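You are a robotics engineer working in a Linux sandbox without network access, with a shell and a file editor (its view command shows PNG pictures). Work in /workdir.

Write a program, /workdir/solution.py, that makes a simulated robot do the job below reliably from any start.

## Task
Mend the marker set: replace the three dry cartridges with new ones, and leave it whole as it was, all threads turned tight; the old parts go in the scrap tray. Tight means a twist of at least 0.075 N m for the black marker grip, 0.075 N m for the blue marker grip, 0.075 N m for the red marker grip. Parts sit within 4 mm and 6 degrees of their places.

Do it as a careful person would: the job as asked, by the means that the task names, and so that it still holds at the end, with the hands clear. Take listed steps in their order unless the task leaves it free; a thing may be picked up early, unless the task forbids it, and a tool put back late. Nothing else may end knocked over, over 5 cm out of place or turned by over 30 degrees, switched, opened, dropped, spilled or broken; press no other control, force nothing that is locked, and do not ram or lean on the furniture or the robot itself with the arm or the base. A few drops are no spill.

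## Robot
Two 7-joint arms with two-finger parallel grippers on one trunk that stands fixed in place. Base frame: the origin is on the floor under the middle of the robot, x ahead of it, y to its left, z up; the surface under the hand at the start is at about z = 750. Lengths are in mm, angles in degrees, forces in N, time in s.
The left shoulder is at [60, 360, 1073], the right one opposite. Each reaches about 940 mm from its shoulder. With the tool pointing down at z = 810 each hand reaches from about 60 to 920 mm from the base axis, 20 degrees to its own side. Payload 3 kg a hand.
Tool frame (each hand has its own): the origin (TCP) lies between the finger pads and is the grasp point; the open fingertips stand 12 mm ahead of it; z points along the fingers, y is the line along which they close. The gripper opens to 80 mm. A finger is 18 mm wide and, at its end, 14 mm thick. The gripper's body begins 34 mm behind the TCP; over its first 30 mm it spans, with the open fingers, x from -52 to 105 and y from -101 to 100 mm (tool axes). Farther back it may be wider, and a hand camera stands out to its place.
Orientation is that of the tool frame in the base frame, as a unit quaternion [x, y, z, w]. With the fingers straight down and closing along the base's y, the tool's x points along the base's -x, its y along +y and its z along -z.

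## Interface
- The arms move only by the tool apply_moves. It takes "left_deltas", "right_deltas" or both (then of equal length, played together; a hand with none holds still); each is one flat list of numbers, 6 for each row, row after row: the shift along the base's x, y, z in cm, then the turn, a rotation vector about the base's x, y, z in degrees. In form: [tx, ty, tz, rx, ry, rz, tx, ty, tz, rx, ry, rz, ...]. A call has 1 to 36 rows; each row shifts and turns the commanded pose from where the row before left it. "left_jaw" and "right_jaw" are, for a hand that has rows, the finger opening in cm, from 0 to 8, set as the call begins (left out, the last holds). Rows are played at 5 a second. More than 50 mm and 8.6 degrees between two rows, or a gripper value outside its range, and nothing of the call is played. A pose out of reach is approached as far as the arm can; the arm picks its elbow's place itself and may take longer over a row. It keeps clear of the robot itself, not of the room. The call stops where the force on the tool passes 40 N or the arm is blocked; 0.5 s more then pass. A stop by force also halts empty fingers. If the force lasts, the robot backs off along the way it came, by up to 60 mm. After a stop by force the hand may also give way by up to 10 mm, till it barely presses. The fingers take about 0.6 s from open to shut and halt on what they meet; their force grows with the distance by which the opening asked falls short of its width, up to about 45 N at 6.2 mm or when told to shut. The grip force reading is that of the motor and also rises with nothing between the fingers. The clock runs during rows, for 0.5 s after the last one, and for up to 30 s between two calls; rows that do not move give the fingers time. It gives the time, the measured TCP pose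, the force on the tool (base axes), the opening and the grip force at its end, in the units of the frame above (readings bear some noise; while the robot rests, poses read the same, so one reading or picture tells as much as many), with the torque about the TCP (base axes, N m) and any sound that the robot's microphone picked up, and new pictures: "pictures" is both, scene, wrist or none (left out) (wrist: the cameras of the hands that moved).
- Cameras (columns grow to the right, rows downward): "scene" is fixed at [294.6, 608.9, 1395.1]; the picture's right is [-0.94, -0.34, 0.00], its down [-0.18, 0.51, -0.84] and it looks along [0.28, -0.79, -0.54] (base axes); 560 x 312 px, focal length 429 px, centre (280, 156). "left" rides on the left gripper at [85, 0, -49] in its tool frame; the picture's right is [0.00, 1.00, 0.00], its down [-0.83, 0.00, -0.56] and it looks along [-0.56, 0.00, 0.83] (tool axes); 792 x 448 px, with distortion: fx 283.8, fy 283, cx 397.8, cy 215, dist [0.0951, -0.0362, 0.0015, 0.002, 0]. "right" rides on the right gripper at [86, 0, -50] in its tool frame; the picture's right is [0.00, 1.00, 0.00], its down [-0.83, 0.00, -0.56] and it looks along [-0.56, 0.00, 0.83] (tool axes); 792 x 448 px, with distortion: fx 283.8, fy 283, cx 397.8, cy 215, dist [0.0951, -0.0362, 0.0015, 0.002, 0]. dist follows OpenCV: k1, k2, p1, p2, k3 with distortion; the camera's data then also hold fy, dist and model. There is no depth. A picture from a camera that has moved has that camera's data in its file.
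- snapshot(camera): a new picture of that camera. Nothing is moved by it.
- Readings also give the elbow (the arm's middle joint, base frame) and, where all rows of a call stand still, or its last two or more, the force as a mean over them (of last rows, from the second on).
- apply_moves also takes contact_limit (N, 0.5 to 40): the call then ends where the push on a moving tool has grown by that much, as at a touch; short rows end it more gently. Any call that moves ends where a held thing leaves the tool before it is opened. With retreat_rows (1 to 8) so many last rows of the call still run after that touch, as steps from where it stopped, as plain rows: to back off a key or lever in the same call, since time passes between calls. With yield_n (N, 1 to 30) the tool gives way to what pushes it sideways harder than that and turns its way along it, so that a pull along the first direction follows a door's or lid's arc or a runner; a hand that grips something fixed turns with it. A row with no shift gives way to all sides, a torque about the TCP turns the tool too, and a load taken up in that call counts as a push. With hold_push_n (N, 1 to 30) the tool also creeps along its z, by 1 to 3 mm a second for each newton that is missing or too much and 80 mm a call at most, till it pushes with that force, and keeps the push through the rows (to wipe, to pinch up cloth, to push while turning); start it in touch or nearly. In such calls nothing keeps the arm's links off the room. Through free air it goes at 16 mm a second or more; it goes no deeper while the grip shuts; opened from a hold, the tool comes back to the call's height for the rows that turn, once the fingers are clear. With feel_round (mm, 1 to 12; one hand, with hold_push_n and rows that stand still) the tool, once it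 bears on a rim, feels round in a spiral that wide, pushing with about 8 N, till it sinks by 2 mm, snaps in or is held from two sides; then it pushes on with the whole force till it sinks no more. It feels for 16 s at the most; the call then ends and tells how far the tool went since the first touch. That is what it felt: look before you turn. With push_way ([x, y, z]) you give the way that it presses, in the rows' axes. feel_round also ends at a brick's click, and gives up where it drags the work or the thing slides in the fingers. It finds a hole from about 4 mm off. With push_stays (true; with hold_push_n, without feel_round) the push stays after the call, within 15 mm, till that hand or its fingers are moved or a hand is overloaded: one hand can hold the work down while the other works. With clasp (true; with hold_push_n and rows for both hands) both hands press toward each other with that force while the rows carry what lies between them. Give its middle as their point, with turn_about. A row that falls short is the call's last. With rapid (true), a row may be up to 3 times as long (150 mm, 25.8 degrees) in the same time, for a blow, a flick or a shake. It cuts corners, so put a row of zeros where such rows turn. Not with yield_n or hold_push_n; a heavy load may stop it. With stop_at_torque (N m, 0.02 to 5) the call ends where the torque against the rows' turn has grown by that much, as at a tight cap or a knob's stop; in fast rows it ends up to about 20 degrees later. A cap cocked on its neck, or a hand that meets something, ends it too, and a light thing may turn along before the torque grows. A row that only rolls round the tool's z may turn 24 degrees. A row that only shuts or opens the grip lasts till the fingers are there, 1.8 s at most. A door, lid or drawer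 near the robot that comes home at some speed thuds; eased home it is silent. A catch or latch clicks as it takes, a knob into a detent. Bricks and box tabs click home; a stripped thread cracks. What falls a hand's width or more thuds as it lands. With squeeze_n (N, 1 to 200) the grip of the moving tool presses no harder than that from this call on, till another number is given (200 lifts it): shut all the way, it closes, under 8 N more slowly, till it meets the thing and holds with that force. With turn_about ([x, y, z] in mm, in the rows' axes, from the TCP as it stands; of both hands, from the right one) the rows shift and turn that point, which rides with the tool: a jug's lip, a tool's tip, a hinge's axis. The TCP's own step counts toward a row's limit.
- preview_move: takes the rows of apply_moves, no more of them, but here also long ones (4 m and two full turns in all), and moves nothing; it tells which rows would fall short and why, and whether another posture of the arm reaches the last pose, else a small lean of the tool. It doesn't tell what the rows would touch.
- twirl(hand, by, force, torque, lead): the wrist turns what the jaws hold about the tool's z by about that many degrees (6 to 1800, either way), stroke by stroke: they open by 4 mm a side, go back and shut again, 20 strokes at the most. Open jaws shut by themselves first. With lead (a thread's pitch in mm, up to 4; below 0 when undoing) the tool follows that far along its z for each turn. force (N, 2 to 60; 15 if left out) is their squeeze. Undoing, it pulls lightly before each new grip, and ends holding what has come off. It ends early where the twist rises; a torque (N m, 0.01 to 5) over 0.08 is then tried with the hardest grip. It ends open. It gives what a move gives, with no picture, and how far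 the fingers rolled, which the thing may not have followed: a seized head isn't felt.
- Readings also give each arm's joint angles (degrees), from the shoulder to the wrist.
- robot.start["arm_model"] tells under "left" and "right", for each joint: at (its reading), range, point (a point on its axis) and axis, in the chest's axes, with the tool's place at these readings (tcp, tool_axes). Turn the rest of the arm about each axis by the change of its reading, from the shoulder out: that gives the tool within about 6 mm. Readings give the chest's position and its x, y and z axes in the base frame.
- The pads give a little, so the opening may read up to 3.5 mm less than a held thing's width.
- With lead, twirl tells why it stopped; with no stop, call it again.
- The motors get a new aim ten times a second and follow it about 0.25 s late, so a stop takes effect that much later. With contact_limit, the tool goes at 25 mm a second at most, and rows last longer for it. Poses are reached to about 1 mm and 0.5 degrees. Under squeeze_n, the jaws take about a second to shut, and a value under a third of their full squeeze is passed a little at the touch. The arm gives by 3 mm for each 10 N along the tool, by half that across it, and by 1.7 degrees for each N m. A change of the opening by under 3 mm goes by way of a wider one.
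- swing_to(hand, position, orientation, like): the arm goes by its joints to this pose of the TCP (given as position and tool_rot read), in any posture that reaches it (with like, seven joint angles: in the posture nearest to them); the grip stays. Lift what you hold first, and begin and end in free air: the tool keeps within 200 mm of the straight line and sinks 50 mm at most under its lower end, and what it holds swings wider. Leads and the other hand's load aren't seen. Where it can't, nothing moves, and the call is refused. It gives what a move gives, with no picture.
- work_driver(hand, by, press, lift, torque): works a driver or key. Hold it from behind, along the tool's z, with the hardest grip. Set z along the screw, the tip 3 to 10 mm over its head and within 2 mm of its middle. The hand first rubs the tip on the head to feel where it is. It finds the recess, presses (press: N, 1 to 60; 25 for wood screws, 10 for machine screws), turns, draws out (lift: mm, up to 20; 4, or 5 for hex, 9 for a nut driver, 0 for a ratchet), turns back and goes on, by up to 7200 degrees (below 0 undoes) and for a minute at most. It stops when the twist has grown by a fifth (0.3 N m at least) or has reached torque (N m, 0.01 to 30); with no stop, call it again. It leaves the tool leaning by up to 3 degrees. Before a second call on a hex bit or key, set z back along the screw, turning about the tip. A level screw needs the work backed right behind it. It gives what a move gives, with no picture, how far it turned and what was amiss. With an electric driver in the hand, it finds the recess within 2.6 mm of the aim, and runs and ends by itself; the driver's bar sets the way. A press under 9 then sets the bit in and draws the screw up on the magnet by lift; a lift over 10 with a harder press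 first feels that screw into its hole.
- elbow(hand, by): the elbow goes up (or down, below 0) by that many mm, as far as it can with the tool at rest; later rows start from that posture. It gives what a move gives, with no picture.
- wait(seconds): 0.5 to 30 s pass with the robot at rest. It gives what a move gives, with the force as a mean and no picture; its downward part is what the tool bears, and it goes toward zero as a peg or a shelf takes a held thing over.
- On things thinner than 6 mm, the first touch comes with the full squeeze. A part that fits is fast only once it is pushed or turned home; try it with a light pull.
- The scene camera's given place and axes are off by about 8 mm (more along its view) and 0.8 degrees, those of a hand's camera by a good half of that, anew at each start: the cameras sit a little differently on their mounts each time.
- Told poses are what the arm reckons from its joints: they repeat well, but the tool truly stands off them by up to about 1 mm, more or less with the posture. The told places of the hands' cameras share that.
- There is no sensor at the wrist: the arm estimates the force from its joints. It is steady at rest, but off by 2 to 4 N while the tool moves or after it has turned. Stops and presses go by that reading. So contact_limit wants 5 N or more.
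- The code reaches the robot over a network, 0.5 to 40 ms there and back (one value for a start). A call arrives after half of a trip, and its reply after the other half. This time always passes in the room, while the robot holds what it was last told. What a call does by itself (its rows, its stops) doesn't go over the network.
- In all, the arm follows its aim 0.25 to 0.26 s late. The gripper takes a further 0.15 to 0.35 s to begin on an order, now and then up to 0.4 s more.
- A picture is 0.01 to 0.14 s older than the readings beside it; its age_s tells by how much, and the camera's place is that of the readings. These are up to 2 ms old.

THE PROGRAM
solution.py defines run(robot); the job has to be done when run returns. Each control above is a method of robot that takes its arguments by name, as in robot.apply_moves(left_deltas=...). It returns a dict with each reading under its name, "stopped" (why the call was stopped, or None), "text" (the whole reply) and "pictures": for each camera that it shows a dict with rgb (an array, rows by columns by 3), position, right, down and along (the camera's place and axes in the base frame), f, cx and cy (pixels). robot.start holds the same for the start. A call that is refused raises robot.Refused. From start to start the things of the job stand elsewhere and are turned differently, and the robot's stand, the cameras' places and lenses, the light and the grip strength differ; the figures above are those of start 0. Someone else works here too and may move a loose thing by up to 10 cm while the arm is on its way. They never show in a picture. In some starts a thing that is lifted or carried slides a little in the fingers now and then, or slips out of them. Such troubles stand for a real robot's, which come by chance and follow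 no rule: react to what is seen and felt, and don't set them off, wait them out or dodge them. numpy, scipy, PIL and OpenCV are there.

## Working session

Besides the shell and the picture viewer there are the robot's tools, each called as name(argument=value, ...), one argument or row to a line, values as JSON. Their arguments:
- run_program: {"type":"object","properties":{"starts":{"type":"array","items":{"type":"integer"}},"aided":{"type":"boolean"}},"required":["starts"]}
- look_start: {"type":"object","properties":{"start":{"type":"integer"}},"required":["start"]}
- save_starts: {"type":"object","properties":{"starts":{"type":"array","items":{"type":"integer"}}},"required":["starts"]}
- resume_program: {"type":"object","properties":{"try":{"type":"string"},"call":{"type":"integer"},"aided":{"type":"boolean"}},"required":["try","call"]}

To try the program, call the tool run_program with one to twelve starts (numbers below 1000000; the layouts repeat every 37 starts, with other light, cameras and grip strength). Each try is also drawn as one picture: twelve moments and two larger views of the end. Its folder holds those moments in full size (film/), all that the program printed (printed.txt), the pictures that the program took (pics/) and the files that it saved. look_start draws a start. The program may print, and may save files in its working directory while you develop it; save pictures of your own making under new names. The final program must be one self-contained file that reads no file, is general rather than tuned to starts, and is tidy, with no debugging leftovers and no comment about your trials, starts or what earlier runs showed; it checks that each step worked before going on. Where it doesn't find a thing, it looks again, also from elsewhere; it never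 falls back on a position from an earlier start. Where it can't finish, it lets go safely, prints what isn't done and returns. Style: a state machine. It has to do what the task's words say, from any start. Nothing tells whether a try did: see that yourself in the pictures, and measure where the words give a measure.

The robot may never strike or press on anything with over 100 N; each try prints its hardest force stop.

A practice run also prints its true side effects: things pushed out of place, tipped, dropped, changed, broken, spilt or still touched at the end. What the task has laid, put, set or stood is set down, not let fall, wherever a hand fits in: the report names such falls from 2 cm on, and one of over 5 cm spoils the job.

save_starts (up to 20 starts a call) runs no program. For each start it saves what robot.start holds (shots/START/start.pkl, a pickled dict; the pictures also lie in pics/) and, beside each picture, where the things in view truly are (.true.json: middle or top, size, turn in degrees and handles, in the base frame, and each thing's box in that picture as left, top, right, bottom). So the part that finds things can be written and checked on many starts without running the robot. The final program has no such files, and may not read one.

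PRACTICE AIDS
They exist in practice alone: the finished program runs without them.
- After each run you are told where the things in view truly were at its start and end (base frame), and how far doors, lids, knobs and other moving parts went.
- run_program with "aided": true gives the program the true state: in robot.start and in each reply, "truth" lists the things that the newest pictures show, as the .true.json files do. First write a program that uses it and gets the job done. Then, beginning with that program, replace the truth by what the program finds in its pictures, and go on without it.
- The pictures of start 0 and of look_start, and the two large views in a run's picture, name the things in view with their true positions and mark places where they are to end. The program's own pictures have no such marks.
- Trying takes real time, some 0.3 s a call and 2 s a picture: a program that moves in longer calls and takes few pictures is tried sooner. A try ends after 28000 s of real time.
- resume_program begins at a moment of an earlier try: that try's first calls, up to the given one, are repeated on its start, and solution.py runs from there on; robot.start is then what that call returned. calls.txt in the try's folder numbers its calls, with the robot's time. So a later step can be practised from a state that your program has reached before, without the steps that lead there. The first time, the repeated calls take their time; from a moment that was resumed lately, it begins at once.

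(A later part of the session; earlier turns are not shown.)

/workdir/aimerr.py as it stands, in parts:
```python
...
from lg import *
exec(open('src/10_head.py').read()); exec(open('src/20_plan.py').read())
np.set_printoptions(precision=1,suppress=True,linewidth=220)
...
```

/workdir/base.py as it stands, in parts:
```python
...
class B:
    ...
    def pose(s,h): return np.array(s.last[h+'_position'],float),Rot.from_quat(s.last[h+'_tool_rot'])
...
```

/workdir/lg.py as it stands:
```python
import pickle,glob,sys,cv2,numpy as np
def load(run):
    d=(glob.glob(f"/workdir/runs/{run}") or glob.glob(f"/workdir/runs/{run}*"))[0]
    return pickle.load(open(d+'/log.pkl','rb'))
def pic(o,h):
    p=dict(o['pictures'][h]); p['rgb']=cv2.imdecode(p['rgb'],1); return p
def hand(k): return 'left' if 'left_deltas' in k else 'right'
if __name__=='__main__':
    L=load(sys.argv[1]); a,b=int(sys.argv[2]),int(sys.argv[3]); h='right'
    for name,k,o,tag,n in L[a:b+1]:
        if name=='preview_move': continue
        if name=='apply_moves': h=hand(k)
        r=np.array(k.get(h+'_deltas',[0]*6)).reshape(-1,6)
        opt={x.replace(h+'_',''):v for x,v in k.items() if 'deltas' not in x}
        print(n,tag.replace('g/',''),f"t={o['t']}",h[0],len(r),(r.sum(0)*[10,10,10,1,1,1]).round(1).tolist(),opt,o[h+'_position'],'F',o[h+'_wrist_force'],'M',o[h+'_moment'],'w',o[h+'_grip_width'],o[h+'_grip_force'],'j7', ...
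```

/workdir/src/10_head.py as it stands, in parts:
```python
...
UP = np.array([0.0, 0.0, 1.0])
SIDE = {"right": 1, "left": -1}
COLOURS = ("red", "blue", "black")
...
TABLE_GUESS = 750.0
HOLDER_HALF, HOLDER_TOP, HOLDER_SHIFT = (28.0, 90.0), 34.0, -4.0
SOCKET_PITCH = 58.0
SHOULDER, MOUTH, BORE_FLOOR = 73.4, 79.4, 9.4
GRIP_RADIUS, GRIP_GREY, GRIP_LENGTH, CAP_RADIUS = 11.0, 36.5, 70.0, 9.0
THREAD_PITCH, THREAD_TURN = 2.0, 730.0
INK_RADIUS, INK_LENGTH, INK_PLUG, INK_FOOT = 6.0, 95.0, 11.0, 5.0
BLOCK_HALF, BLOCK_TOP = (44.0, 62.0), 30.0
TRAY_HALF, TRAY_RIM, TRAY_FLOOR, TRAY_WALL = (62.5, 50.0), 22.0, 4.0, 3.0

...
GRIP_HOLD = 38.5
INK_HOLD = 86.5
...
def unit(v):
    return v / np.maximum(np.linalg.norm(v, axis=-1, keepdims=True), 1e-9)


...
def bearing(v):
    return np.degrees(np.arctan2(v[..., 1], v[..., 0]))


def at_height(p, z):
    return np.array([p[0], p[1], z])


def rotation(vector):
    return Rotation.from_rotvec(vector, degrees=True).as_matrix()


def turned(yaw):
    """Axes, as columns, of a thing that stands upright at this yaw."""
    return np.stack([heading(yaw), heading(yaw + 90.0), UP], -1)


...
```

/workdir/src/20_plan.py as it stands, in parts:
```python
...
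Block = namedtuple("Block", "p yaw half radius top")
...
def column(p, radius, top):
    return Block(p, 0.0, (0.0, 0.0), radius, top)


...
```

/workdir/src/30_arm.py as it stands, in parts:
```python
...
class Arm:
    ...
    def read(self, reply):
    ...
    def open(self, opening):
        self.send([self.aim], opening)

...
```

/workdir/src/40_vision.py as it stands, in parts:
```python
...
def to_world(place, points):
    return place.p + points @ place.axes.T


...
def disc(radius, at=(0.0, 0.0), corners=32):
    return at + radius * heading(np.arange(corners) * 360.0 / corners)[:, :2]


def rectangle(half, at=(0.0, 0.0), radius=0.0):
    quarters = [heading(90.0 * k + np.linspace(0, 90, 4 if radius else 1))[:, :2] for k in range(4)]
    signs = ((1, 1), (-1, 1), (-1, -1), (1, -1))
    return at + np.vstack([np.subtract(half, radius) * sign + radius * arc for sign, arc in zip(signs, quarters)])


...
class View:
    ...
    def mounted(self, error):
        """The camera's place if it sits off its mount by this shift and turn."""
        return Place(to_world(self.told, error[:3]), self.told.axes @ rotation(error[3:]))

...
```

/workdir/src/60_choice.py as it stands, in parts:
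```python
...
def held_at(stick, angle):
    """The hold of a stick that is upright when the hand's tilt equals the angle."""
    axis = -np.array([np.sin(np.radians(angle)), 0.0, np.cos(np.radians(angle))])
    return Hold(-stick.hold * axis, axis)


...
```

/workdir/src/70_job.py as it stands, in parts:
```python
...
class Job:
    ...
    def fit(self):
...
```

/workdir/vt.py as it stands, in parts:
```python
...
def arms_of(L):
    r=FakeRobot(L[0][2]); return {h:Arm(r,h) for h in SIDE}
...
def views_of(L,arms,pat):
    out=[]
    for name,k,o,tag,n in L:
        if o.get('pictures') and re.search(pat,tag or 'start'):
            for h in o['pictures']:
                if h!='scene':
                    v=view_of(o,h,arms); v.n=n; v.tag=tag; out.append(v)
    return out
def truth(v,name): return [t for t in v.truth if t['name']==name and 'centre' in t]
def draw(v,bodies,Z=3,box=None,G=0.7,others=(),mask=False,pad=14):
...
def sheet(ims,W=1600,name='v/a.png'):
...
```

View /workdir/v/a.png

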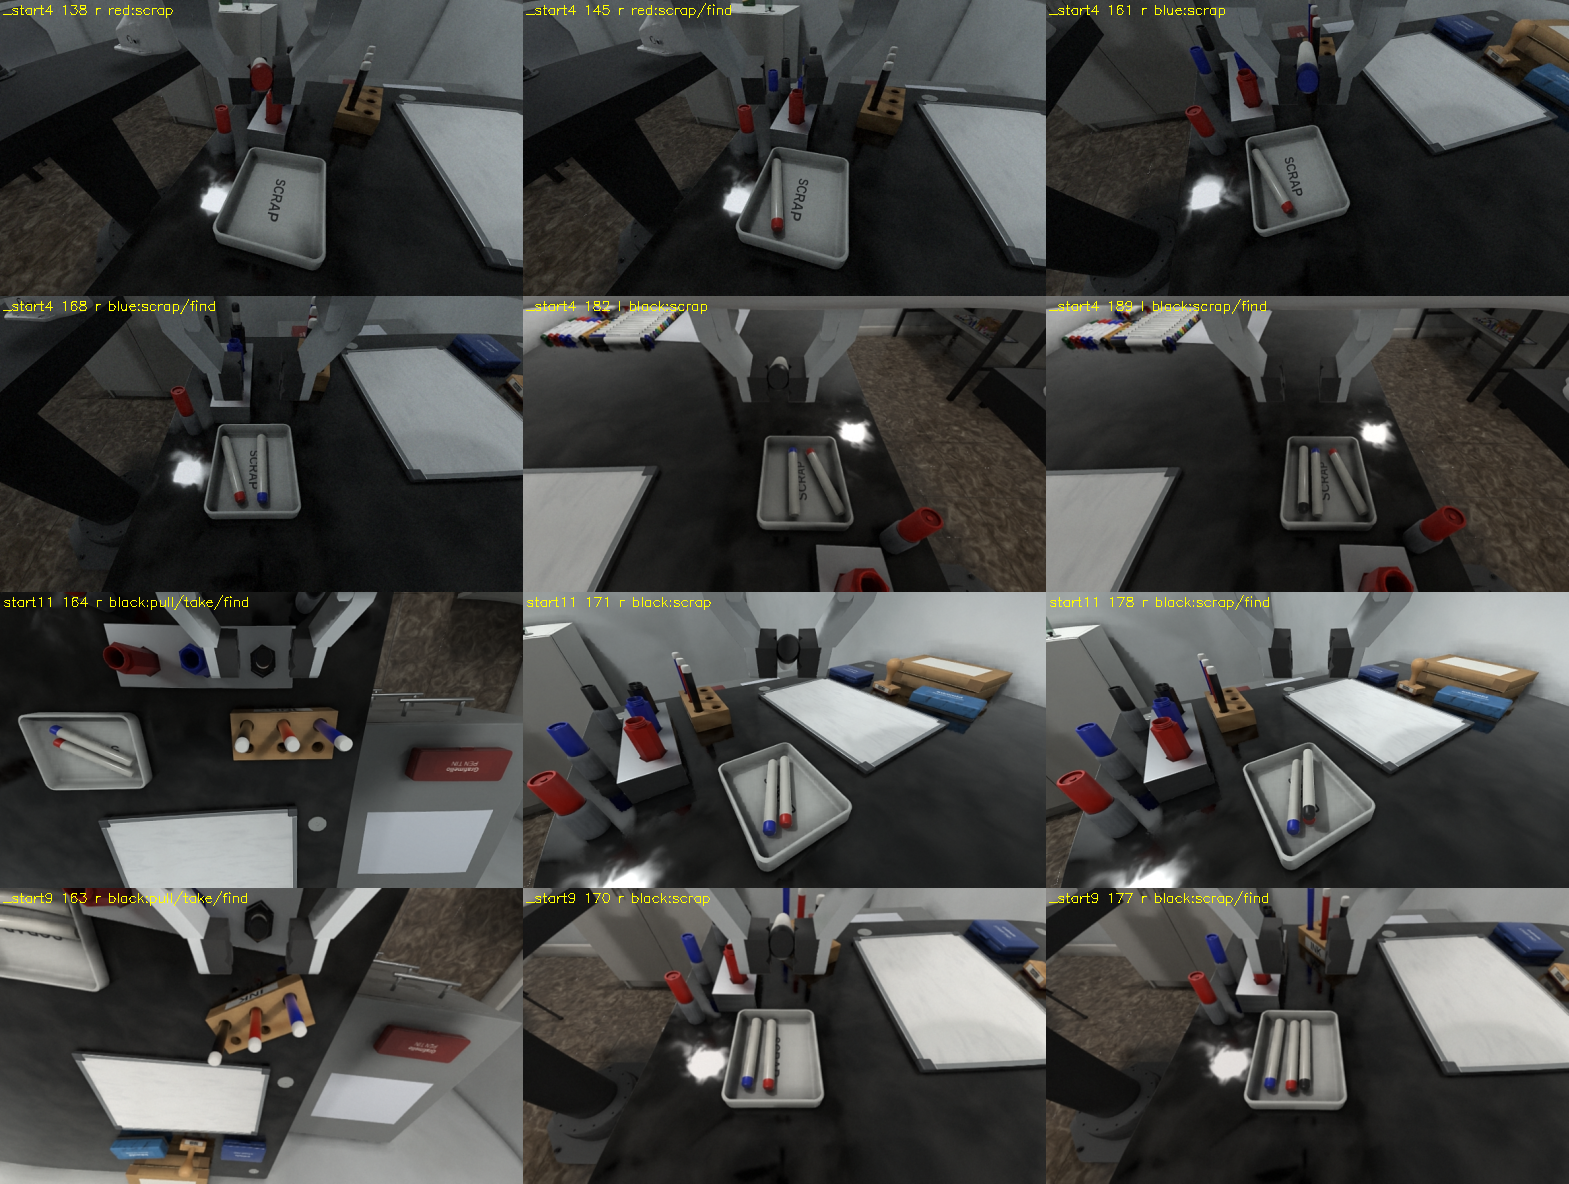

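```bash
cd /workdir && cat > src/50_bench.py <<'EOF'


# ---------------------------------------------------------------------------------------------- what is on the table

Spot = namedtuple("Spot", "p yaw")
Hold = namedtuple("Hold", "foot axis")
TRAY_SHAPES = [Shape(rectangle(TRAY_HALF, radius=TRAY_CORNER), 0.0, TRAY_RIM, "white")]
BLOCK_SHAPES = [Shape(rectangle(BLOCK_HALF), 0.0, BLOCK_TOP, "wood")]


def leaning(axis):
    """Axes, as columns, whose third one is this."""
    return rotation(unit(np.cross(UP, axis)) * np.degrees(np.arccos(np.clip(axis[2], -1, 1))))


def standing(spot):
    return Place(spot.p, turned(spot.yaw))


class Stick:
    """A marker's grip with its cap, or a cartridge: a round thing with a foot and an axis."""

    def __init__(self, kind, colour):
        self.kind, self.colour = kind, colour
        if kind == "grip":
            self.name, self.length, self.radius, self.hold = f"{colour} grip", GRIP_LENGTH, GRIP_RADIUS, GRIP_HOLD
            self.shapes = [Shape(disc(GRIP_RADIUS), 0.4, GRIP_GREY - 2.5, "grey"),
                           Shape(disc(CAP_RADIUS), GRIP_GREY, GRIP_LENGTH, colour, CAP_TAPER)]
        else:
            self.name, self.length, self.radius, self.hold = f"{kind} {colour} cartridge", INK_LENGTH, INK_RADIUS, INK_HOLD
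            body, plug = (colour, "white") if kind == "new" else ("white", colour)
            self.shapes = [Shape(disc(INK_RADIUS), 0.0, INK_LENGTH - INK_PLUG, body),
                           Shape(disc(INK_RADIUS), INK_LENGTH - INK_PLUG, INK_LENGTH, plug, PLUG_TAPER)]
        self.place = "block" if kind == "new" else "barrel"
        self.foot, self.axis = None, UP

    @property
    def upright(self):
        return self.axis[2] > 0.95

    @property
    def middle(self):
        return self.foot + self.axis * self.length / 2

    def body(self):
        return Body(self.shapes, Place(self.foot, leaning(self.axis)))

    def block(self, trim=0.0):
        if self.upright:
            return column(self.foot, self.radius, self.foot[2] + self.length - trim)
        return Block(self.middle, bearing(self.axis), (self.length / 2 * np.hypot(*self.axis[:2]), 0.0), self.radius,
                     self.middle[2] + self.length / 2 * abs(self.axis[2]) + self.radius)


class Marker:
    def __init__(self, colour):
        self.colour, self.socket, self.tight = colour, 0.0, False
        self.grip, self.dry, self.new = self.sticks = [Stick(kind, colour) for kind in ("grip", "dry", "new")]

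    def seat_height(self, stick):
        """How high over the table the stick's foot is when it is on or in this marker."""
        if stick.kind != "grip":
            return BORE_FLOOR
        return SHOULDER + THREAD_PITCH * THREAD_TURN / 360 * (self.new.place == "barrel" and not self.tight)

    def shapes(self):
        """The barrel with all that is in and on it, round the marker's own axis."""
        shapes = [Shape(disc(BARREL_RADIUS, corners=6), INK_FOOT, SHOULDER, self.colour),
                  Shape(disc(NECK_RADIUS), SHOULDER, MOUTH, self.colour)]
        for stick in self.sticks:
            if stick.place == "barrel":
                up = self.seat_height(stick)
                shapes += [shape._replace(low=shape.low + up, high=shape.high + up) for shape in stick.shapes]
        return shapes


class Bench:
    """Where everything was last seen."""

    def __init__(self):
        self.table = TABLE_GUESS
        self.holder = self.tray = self.ink_block = None
        self.markers = [Marker(colour) for colour in COLOURS]
        self.sticks = [stick for marker in self.markers for stick in marker.sticks]

    def by_holder(self, ahead, left, up=0.0):
        return at_height(self.holder.p, self.table) + turned(self.holder.yaw) @ (ahead, left, up)

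    def seat(self, marker, stick):
        """Where the stick's foot is when it is on or in its marker."""
        return self.by_holder(0.0, marker.socket, marker.seat_height(stick))

    def settle_sticks(self):
        for marker in self.markers:
            for stick in marker.sticks:
                if stick.place == "barrel":
                    stick.foot, stick.axis = self.seat(marker, stick), UP

    def holder_shapes(self, sockets=None):
        outline = rectangle(HOLDER_HALF, (HOLDER_SHIFT, 0.0))
        shapes = [Shape(outline, 0.0, HOLDER_TOP - 0.1, None), Shape(outline, HOLDER_TOP - 0.1, HOLDER_TOP, "white")]
        for marker, socket in zip(self.markers, sockets or [marker.socket for marker in self.markers]):
            shapes += [shape._replace(outline=shape.outline + (0.0, socket)) for shape in marker.shapes()]
        return shapes

    def bodies(self, skip=None):
        """Everything that may hide something, without the thing to skip."""
        found = [stick.body() for stick in self.sticks if stick is not skip and stick.place != "barrel" and stick.foot is not None]
        if self.holder is not None and self.holder is not skip:
            found.append(Body(self.holder_shapes(), standing(self.holder)))
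        if self.ink_block is not None and self.ink_block is not skip:
            found.append(Body(BLOCK_SHAPES, standing(self.ink_block)))
        return found

    def blocks(self, skip=(), trim=0.0):
        """Everything that a hand must keep clear of.  Upright grips count as lower by trim."""
        found = [Block(self.by_holder(HOLDER_SHIFT, 0.0), self.holder.yaw, HOLDER_HALF, 0.0, self.table + HOLDER_TOP)]
        for marker in self.markers:
            socket = self.by_holder(0.0, marker.socket)
            found += [column(socket, BARREL_RADIUS, self.table + SHOULDER), column(socket, NECK_RADIUS, self.table + MOUTH)]
        found += [stick.block(trim * (stick.kind == "grip")) for stick in self.sticks
                  if stick not in skip and stick.place != "hand" and stick.foot is not None]
        if self.ink_block is not None:
            found.append(Block(*self.ink_block, BLOCK_HALF, 0.0, self.table + BLOCK_TOP))
        if self.tray is not None:
            axes, (a, b), wall = turned(self.tray.yaw), TRAY_HALF, TRAY_WALL / 2
            for sign in (1, -1):
                for offset, half in (((sign * (a - wall), 0, 0), (wall, b)), ((0, sign * (b - wall), 0), (a, wall))):
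                    found.append(Block(self.tray.p + axes @ offset, self.tray.yaw, half, 0.0, self.table + TRAY_RIM))
        return found
EOF
python3 - <<'EOF'
def sub(path, old, new):
    s=open(path).read(); assert s.count(old)==1,(path,old,s.count(old)); open(path,'w').write(s.replace(old,new))
sub('src/10_head.py','''SHOULDER, MOUTH, BORE_FLOOR = 73.4, 79.4, 9.4
GRIP_RADIUS, GRIP_GREY, GRIP_LENGTH, CAP_RADIUS = 11.0, 36.5, 70.0, 9.0
''','''BARREL_RADIUS, NECK_RADIUS, SHOULDER, MOUTH, BORE_FLOOR = 11.8, 8.5, 73.4, 79.4, 9.4
GRIP_RADIUS, GRIP_GREY, GRIP_LENGTH, CAP_RADIUS, CAP_TAPER = 11.0, 36.5, 70.0, 9.15, 0.94
''')
sub('src/10_head.py','INK_RADIUS, INK_LENGTH, INK_PLUG, INK_FOOT = 6.0, 95.0, 11.0, 5.0','INK_RADIUS, INK_LENGTH, INK_PLUG, PLUG_TAPER, INK_FOOT = 6.0, 95.0, 11.0, 0.9, 5.0')
sub('src/10_head.py','BLOCK_HALF, BLOCK_TOP = (44.0, 62.0), 30.0','BLOCK_HALF, BLOCK_TOP = (30.0, 62.0), 30.0')
sub('src/10_head.py','TRAY_HALF, TRAY_RIM, TRAY_FLOOR, TRAY_WALL = (62.5, 50.0), 22.0, 4.0, 3.0','TRAY_HALF, TRAY_CORNER, TRAY_RIM, TRAY_FLOOR, TRAY_WALL = (62.5, 50.0), 10.0, 22.0, 4.0, 3.0')
EOF
cat > t_show.py <<'EOF'
"""overlay of truth-based models in chosen pictures"""
from vt import *
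def calibrated(run):
    L=load(run); arms=arms_of(L); V=views_of(L,arms,'survey'); b=Bench()
    for i,m in enumerate(b.markers): m.socket=(i-1)*58.
    p0=at_height(truth(V[0],'blue marker barrel')[0]['centre'],750.)
    for h in SIDE:
        vs=[v for v in V if v.arm.name==h]
        def arrange(c): return Place(p0+c[:3],turned(c[3])),[v.mounted(c[4:]) for v in vs]
        m=fit(vs,b.holder_shapes(),arrange,[6,6,1.5,3,4,4,9,.6,.6,.6],reaches=(24,10,4,3)); arms[h].camera_error=m.change[4:]
    b.holder=Spot(p0,0.)
    return L,arms,b
if __name__=='__main__':
    L,arms,b=calibrated('014_start9'); ims=[]
    b.markers[0].grip.place='table'; b.markers[0].dry.place='tray';b.markers[1].grip.place='table';b.markers[2].grip.place='table'; b.markers[1].dry.place='tray'; b.markers[2].dry.place='tray'
    v=views_of(L,arms,'red:scrap/g/find|red:scrap/find')[0]
    t=truth(v,'scrap tray')[-1]; p=at_height(t['centre'],750.)
    m=fit([v],TRAY_SHAPES,lambda c:(Place(p+c[:3],turned(t['yaw']+c[3])),[v.camera]),[4,4,1,3]); print(m.change,m.support)
    ims.append(draw(v,[Body(TRAY_SHAPES,m.place)],Z=3))
    for v in views_of(L,arms,'red:insert$')[:1]+views_of(L,arms,'blue:insert$')[:1]:
        s=Stick('new',v.tag.split(':')[0]); h=held_at(s,v.arm.pose.tilt); 
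        tilt=np.degrees(np.arccos(-v.tool.axes[2,2])); h=held_at(s,tilt)
        s.foot=to_world(v.tool,h.foot); s.axis=v.tool.axes@h.axis; pl=s.body().place
        m=fit([v],s.shapes,lambda c:(Place(pl.p+v.tool.axes@c[:3],rotation(c[3]*v.tool.axes[:,1])@pl.axes),[v.camera]),[2,.5,3,2]); print(m.change,m.support)
        im=draw(v,[Body(s.shapes,m.place)],Z=4,mask=True,pad=50); ims.append(im)
    v=views_of(L,arms,'red:fetch')[0]; t=truth(v,'cartridge holder')[-1]; p=at_height(t['centre'],750.)
    m=fit([v],BLOCK_SHAPES,lambda c:(Place(p+c[:3],turned(t['yaw']+90+c[3])),[v.camera]),[4,4,1,3]); print(m.change,m.support)
    B=[Body(BLOCK_SHAPES,m.place)]
    for t,c in zip(sorted(truth(v,'ink cartridge'),key=lambda t:t['centre'][1]),('black','red','blue')):
        s=Stick('new',c); p=at_height(t['centre'],755.)
        m=fit([v],s.shapes,lambda c:(Place(p+c[:3],np.eye(3)),[v.camera]),[4,4,1],B[:1]); print(m.change,m.support); B.append(Body(s.shapes,m.place))
    ims.append(draw(v,B,Z=3))
    sheet(ims)
EOF
python3 t_show.py
```

```text
Traceback (most recent call last):
  File "/workdir/t_show.py", line 17, in <module>
    t=truth(v,'scrap tray')[-1]; p=at_height(t['centre'],750.)
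      ~~~~~~~~~~~~~~~~~~~~~^^^^
IndexError: list index out of range
```

View /workdir/v/a.png

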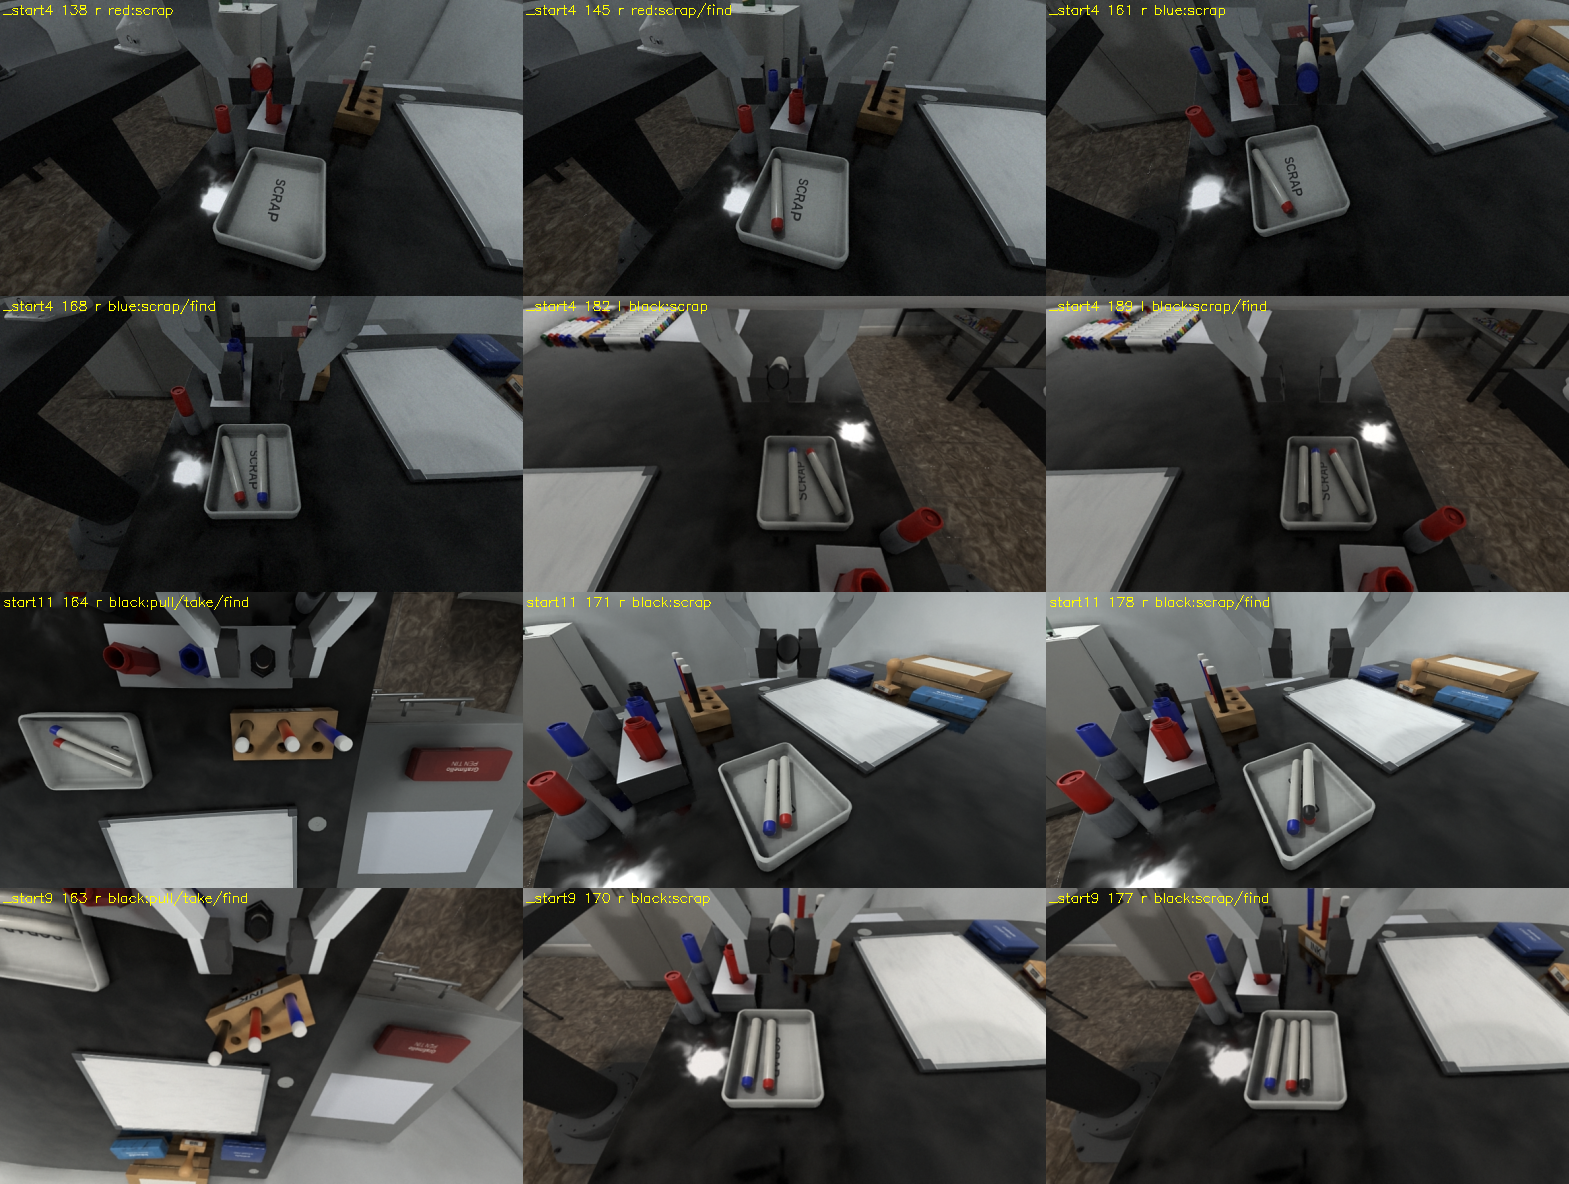

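```bash
cd /workdir && cat >> vt.py <<'EOF'
def first_truth(L,name,n=0):
    for _,k,o,tag,i in L[n:]:
        for t in o.get('truth') or []:
            if t['name']==name and 'centre' in t: return t
EOF
sed -i "s/t=truth(v,'scrap tray')\[-1\]/t=first_truth(L,'scrap tray')/; s/t=truth(v,'cartridge holder')\[-1\]/t=first_truth(L,'cartridge holder')/" t_show.py && python3 t_show.py
```

```text
[ 0.13  1.5  -1.43 -0.18] 0.9240506329113924
[ 0.01 -0.04  0.72 -0.26] 0.8356933860551743
[ 0.08 -0.48 -0.54 -1.63] 0.8342520767024585
[ 0.33 -0.09 -0.13 -0.75] 0.5075189012669675
[ 1.94 -1.93 -0.13] 0.6274942531896277
[ 1.28 -0.7  -0.37] 0.7370872071811131
[ 1.32  0.23 -0.51] 0.5085882917865292
```

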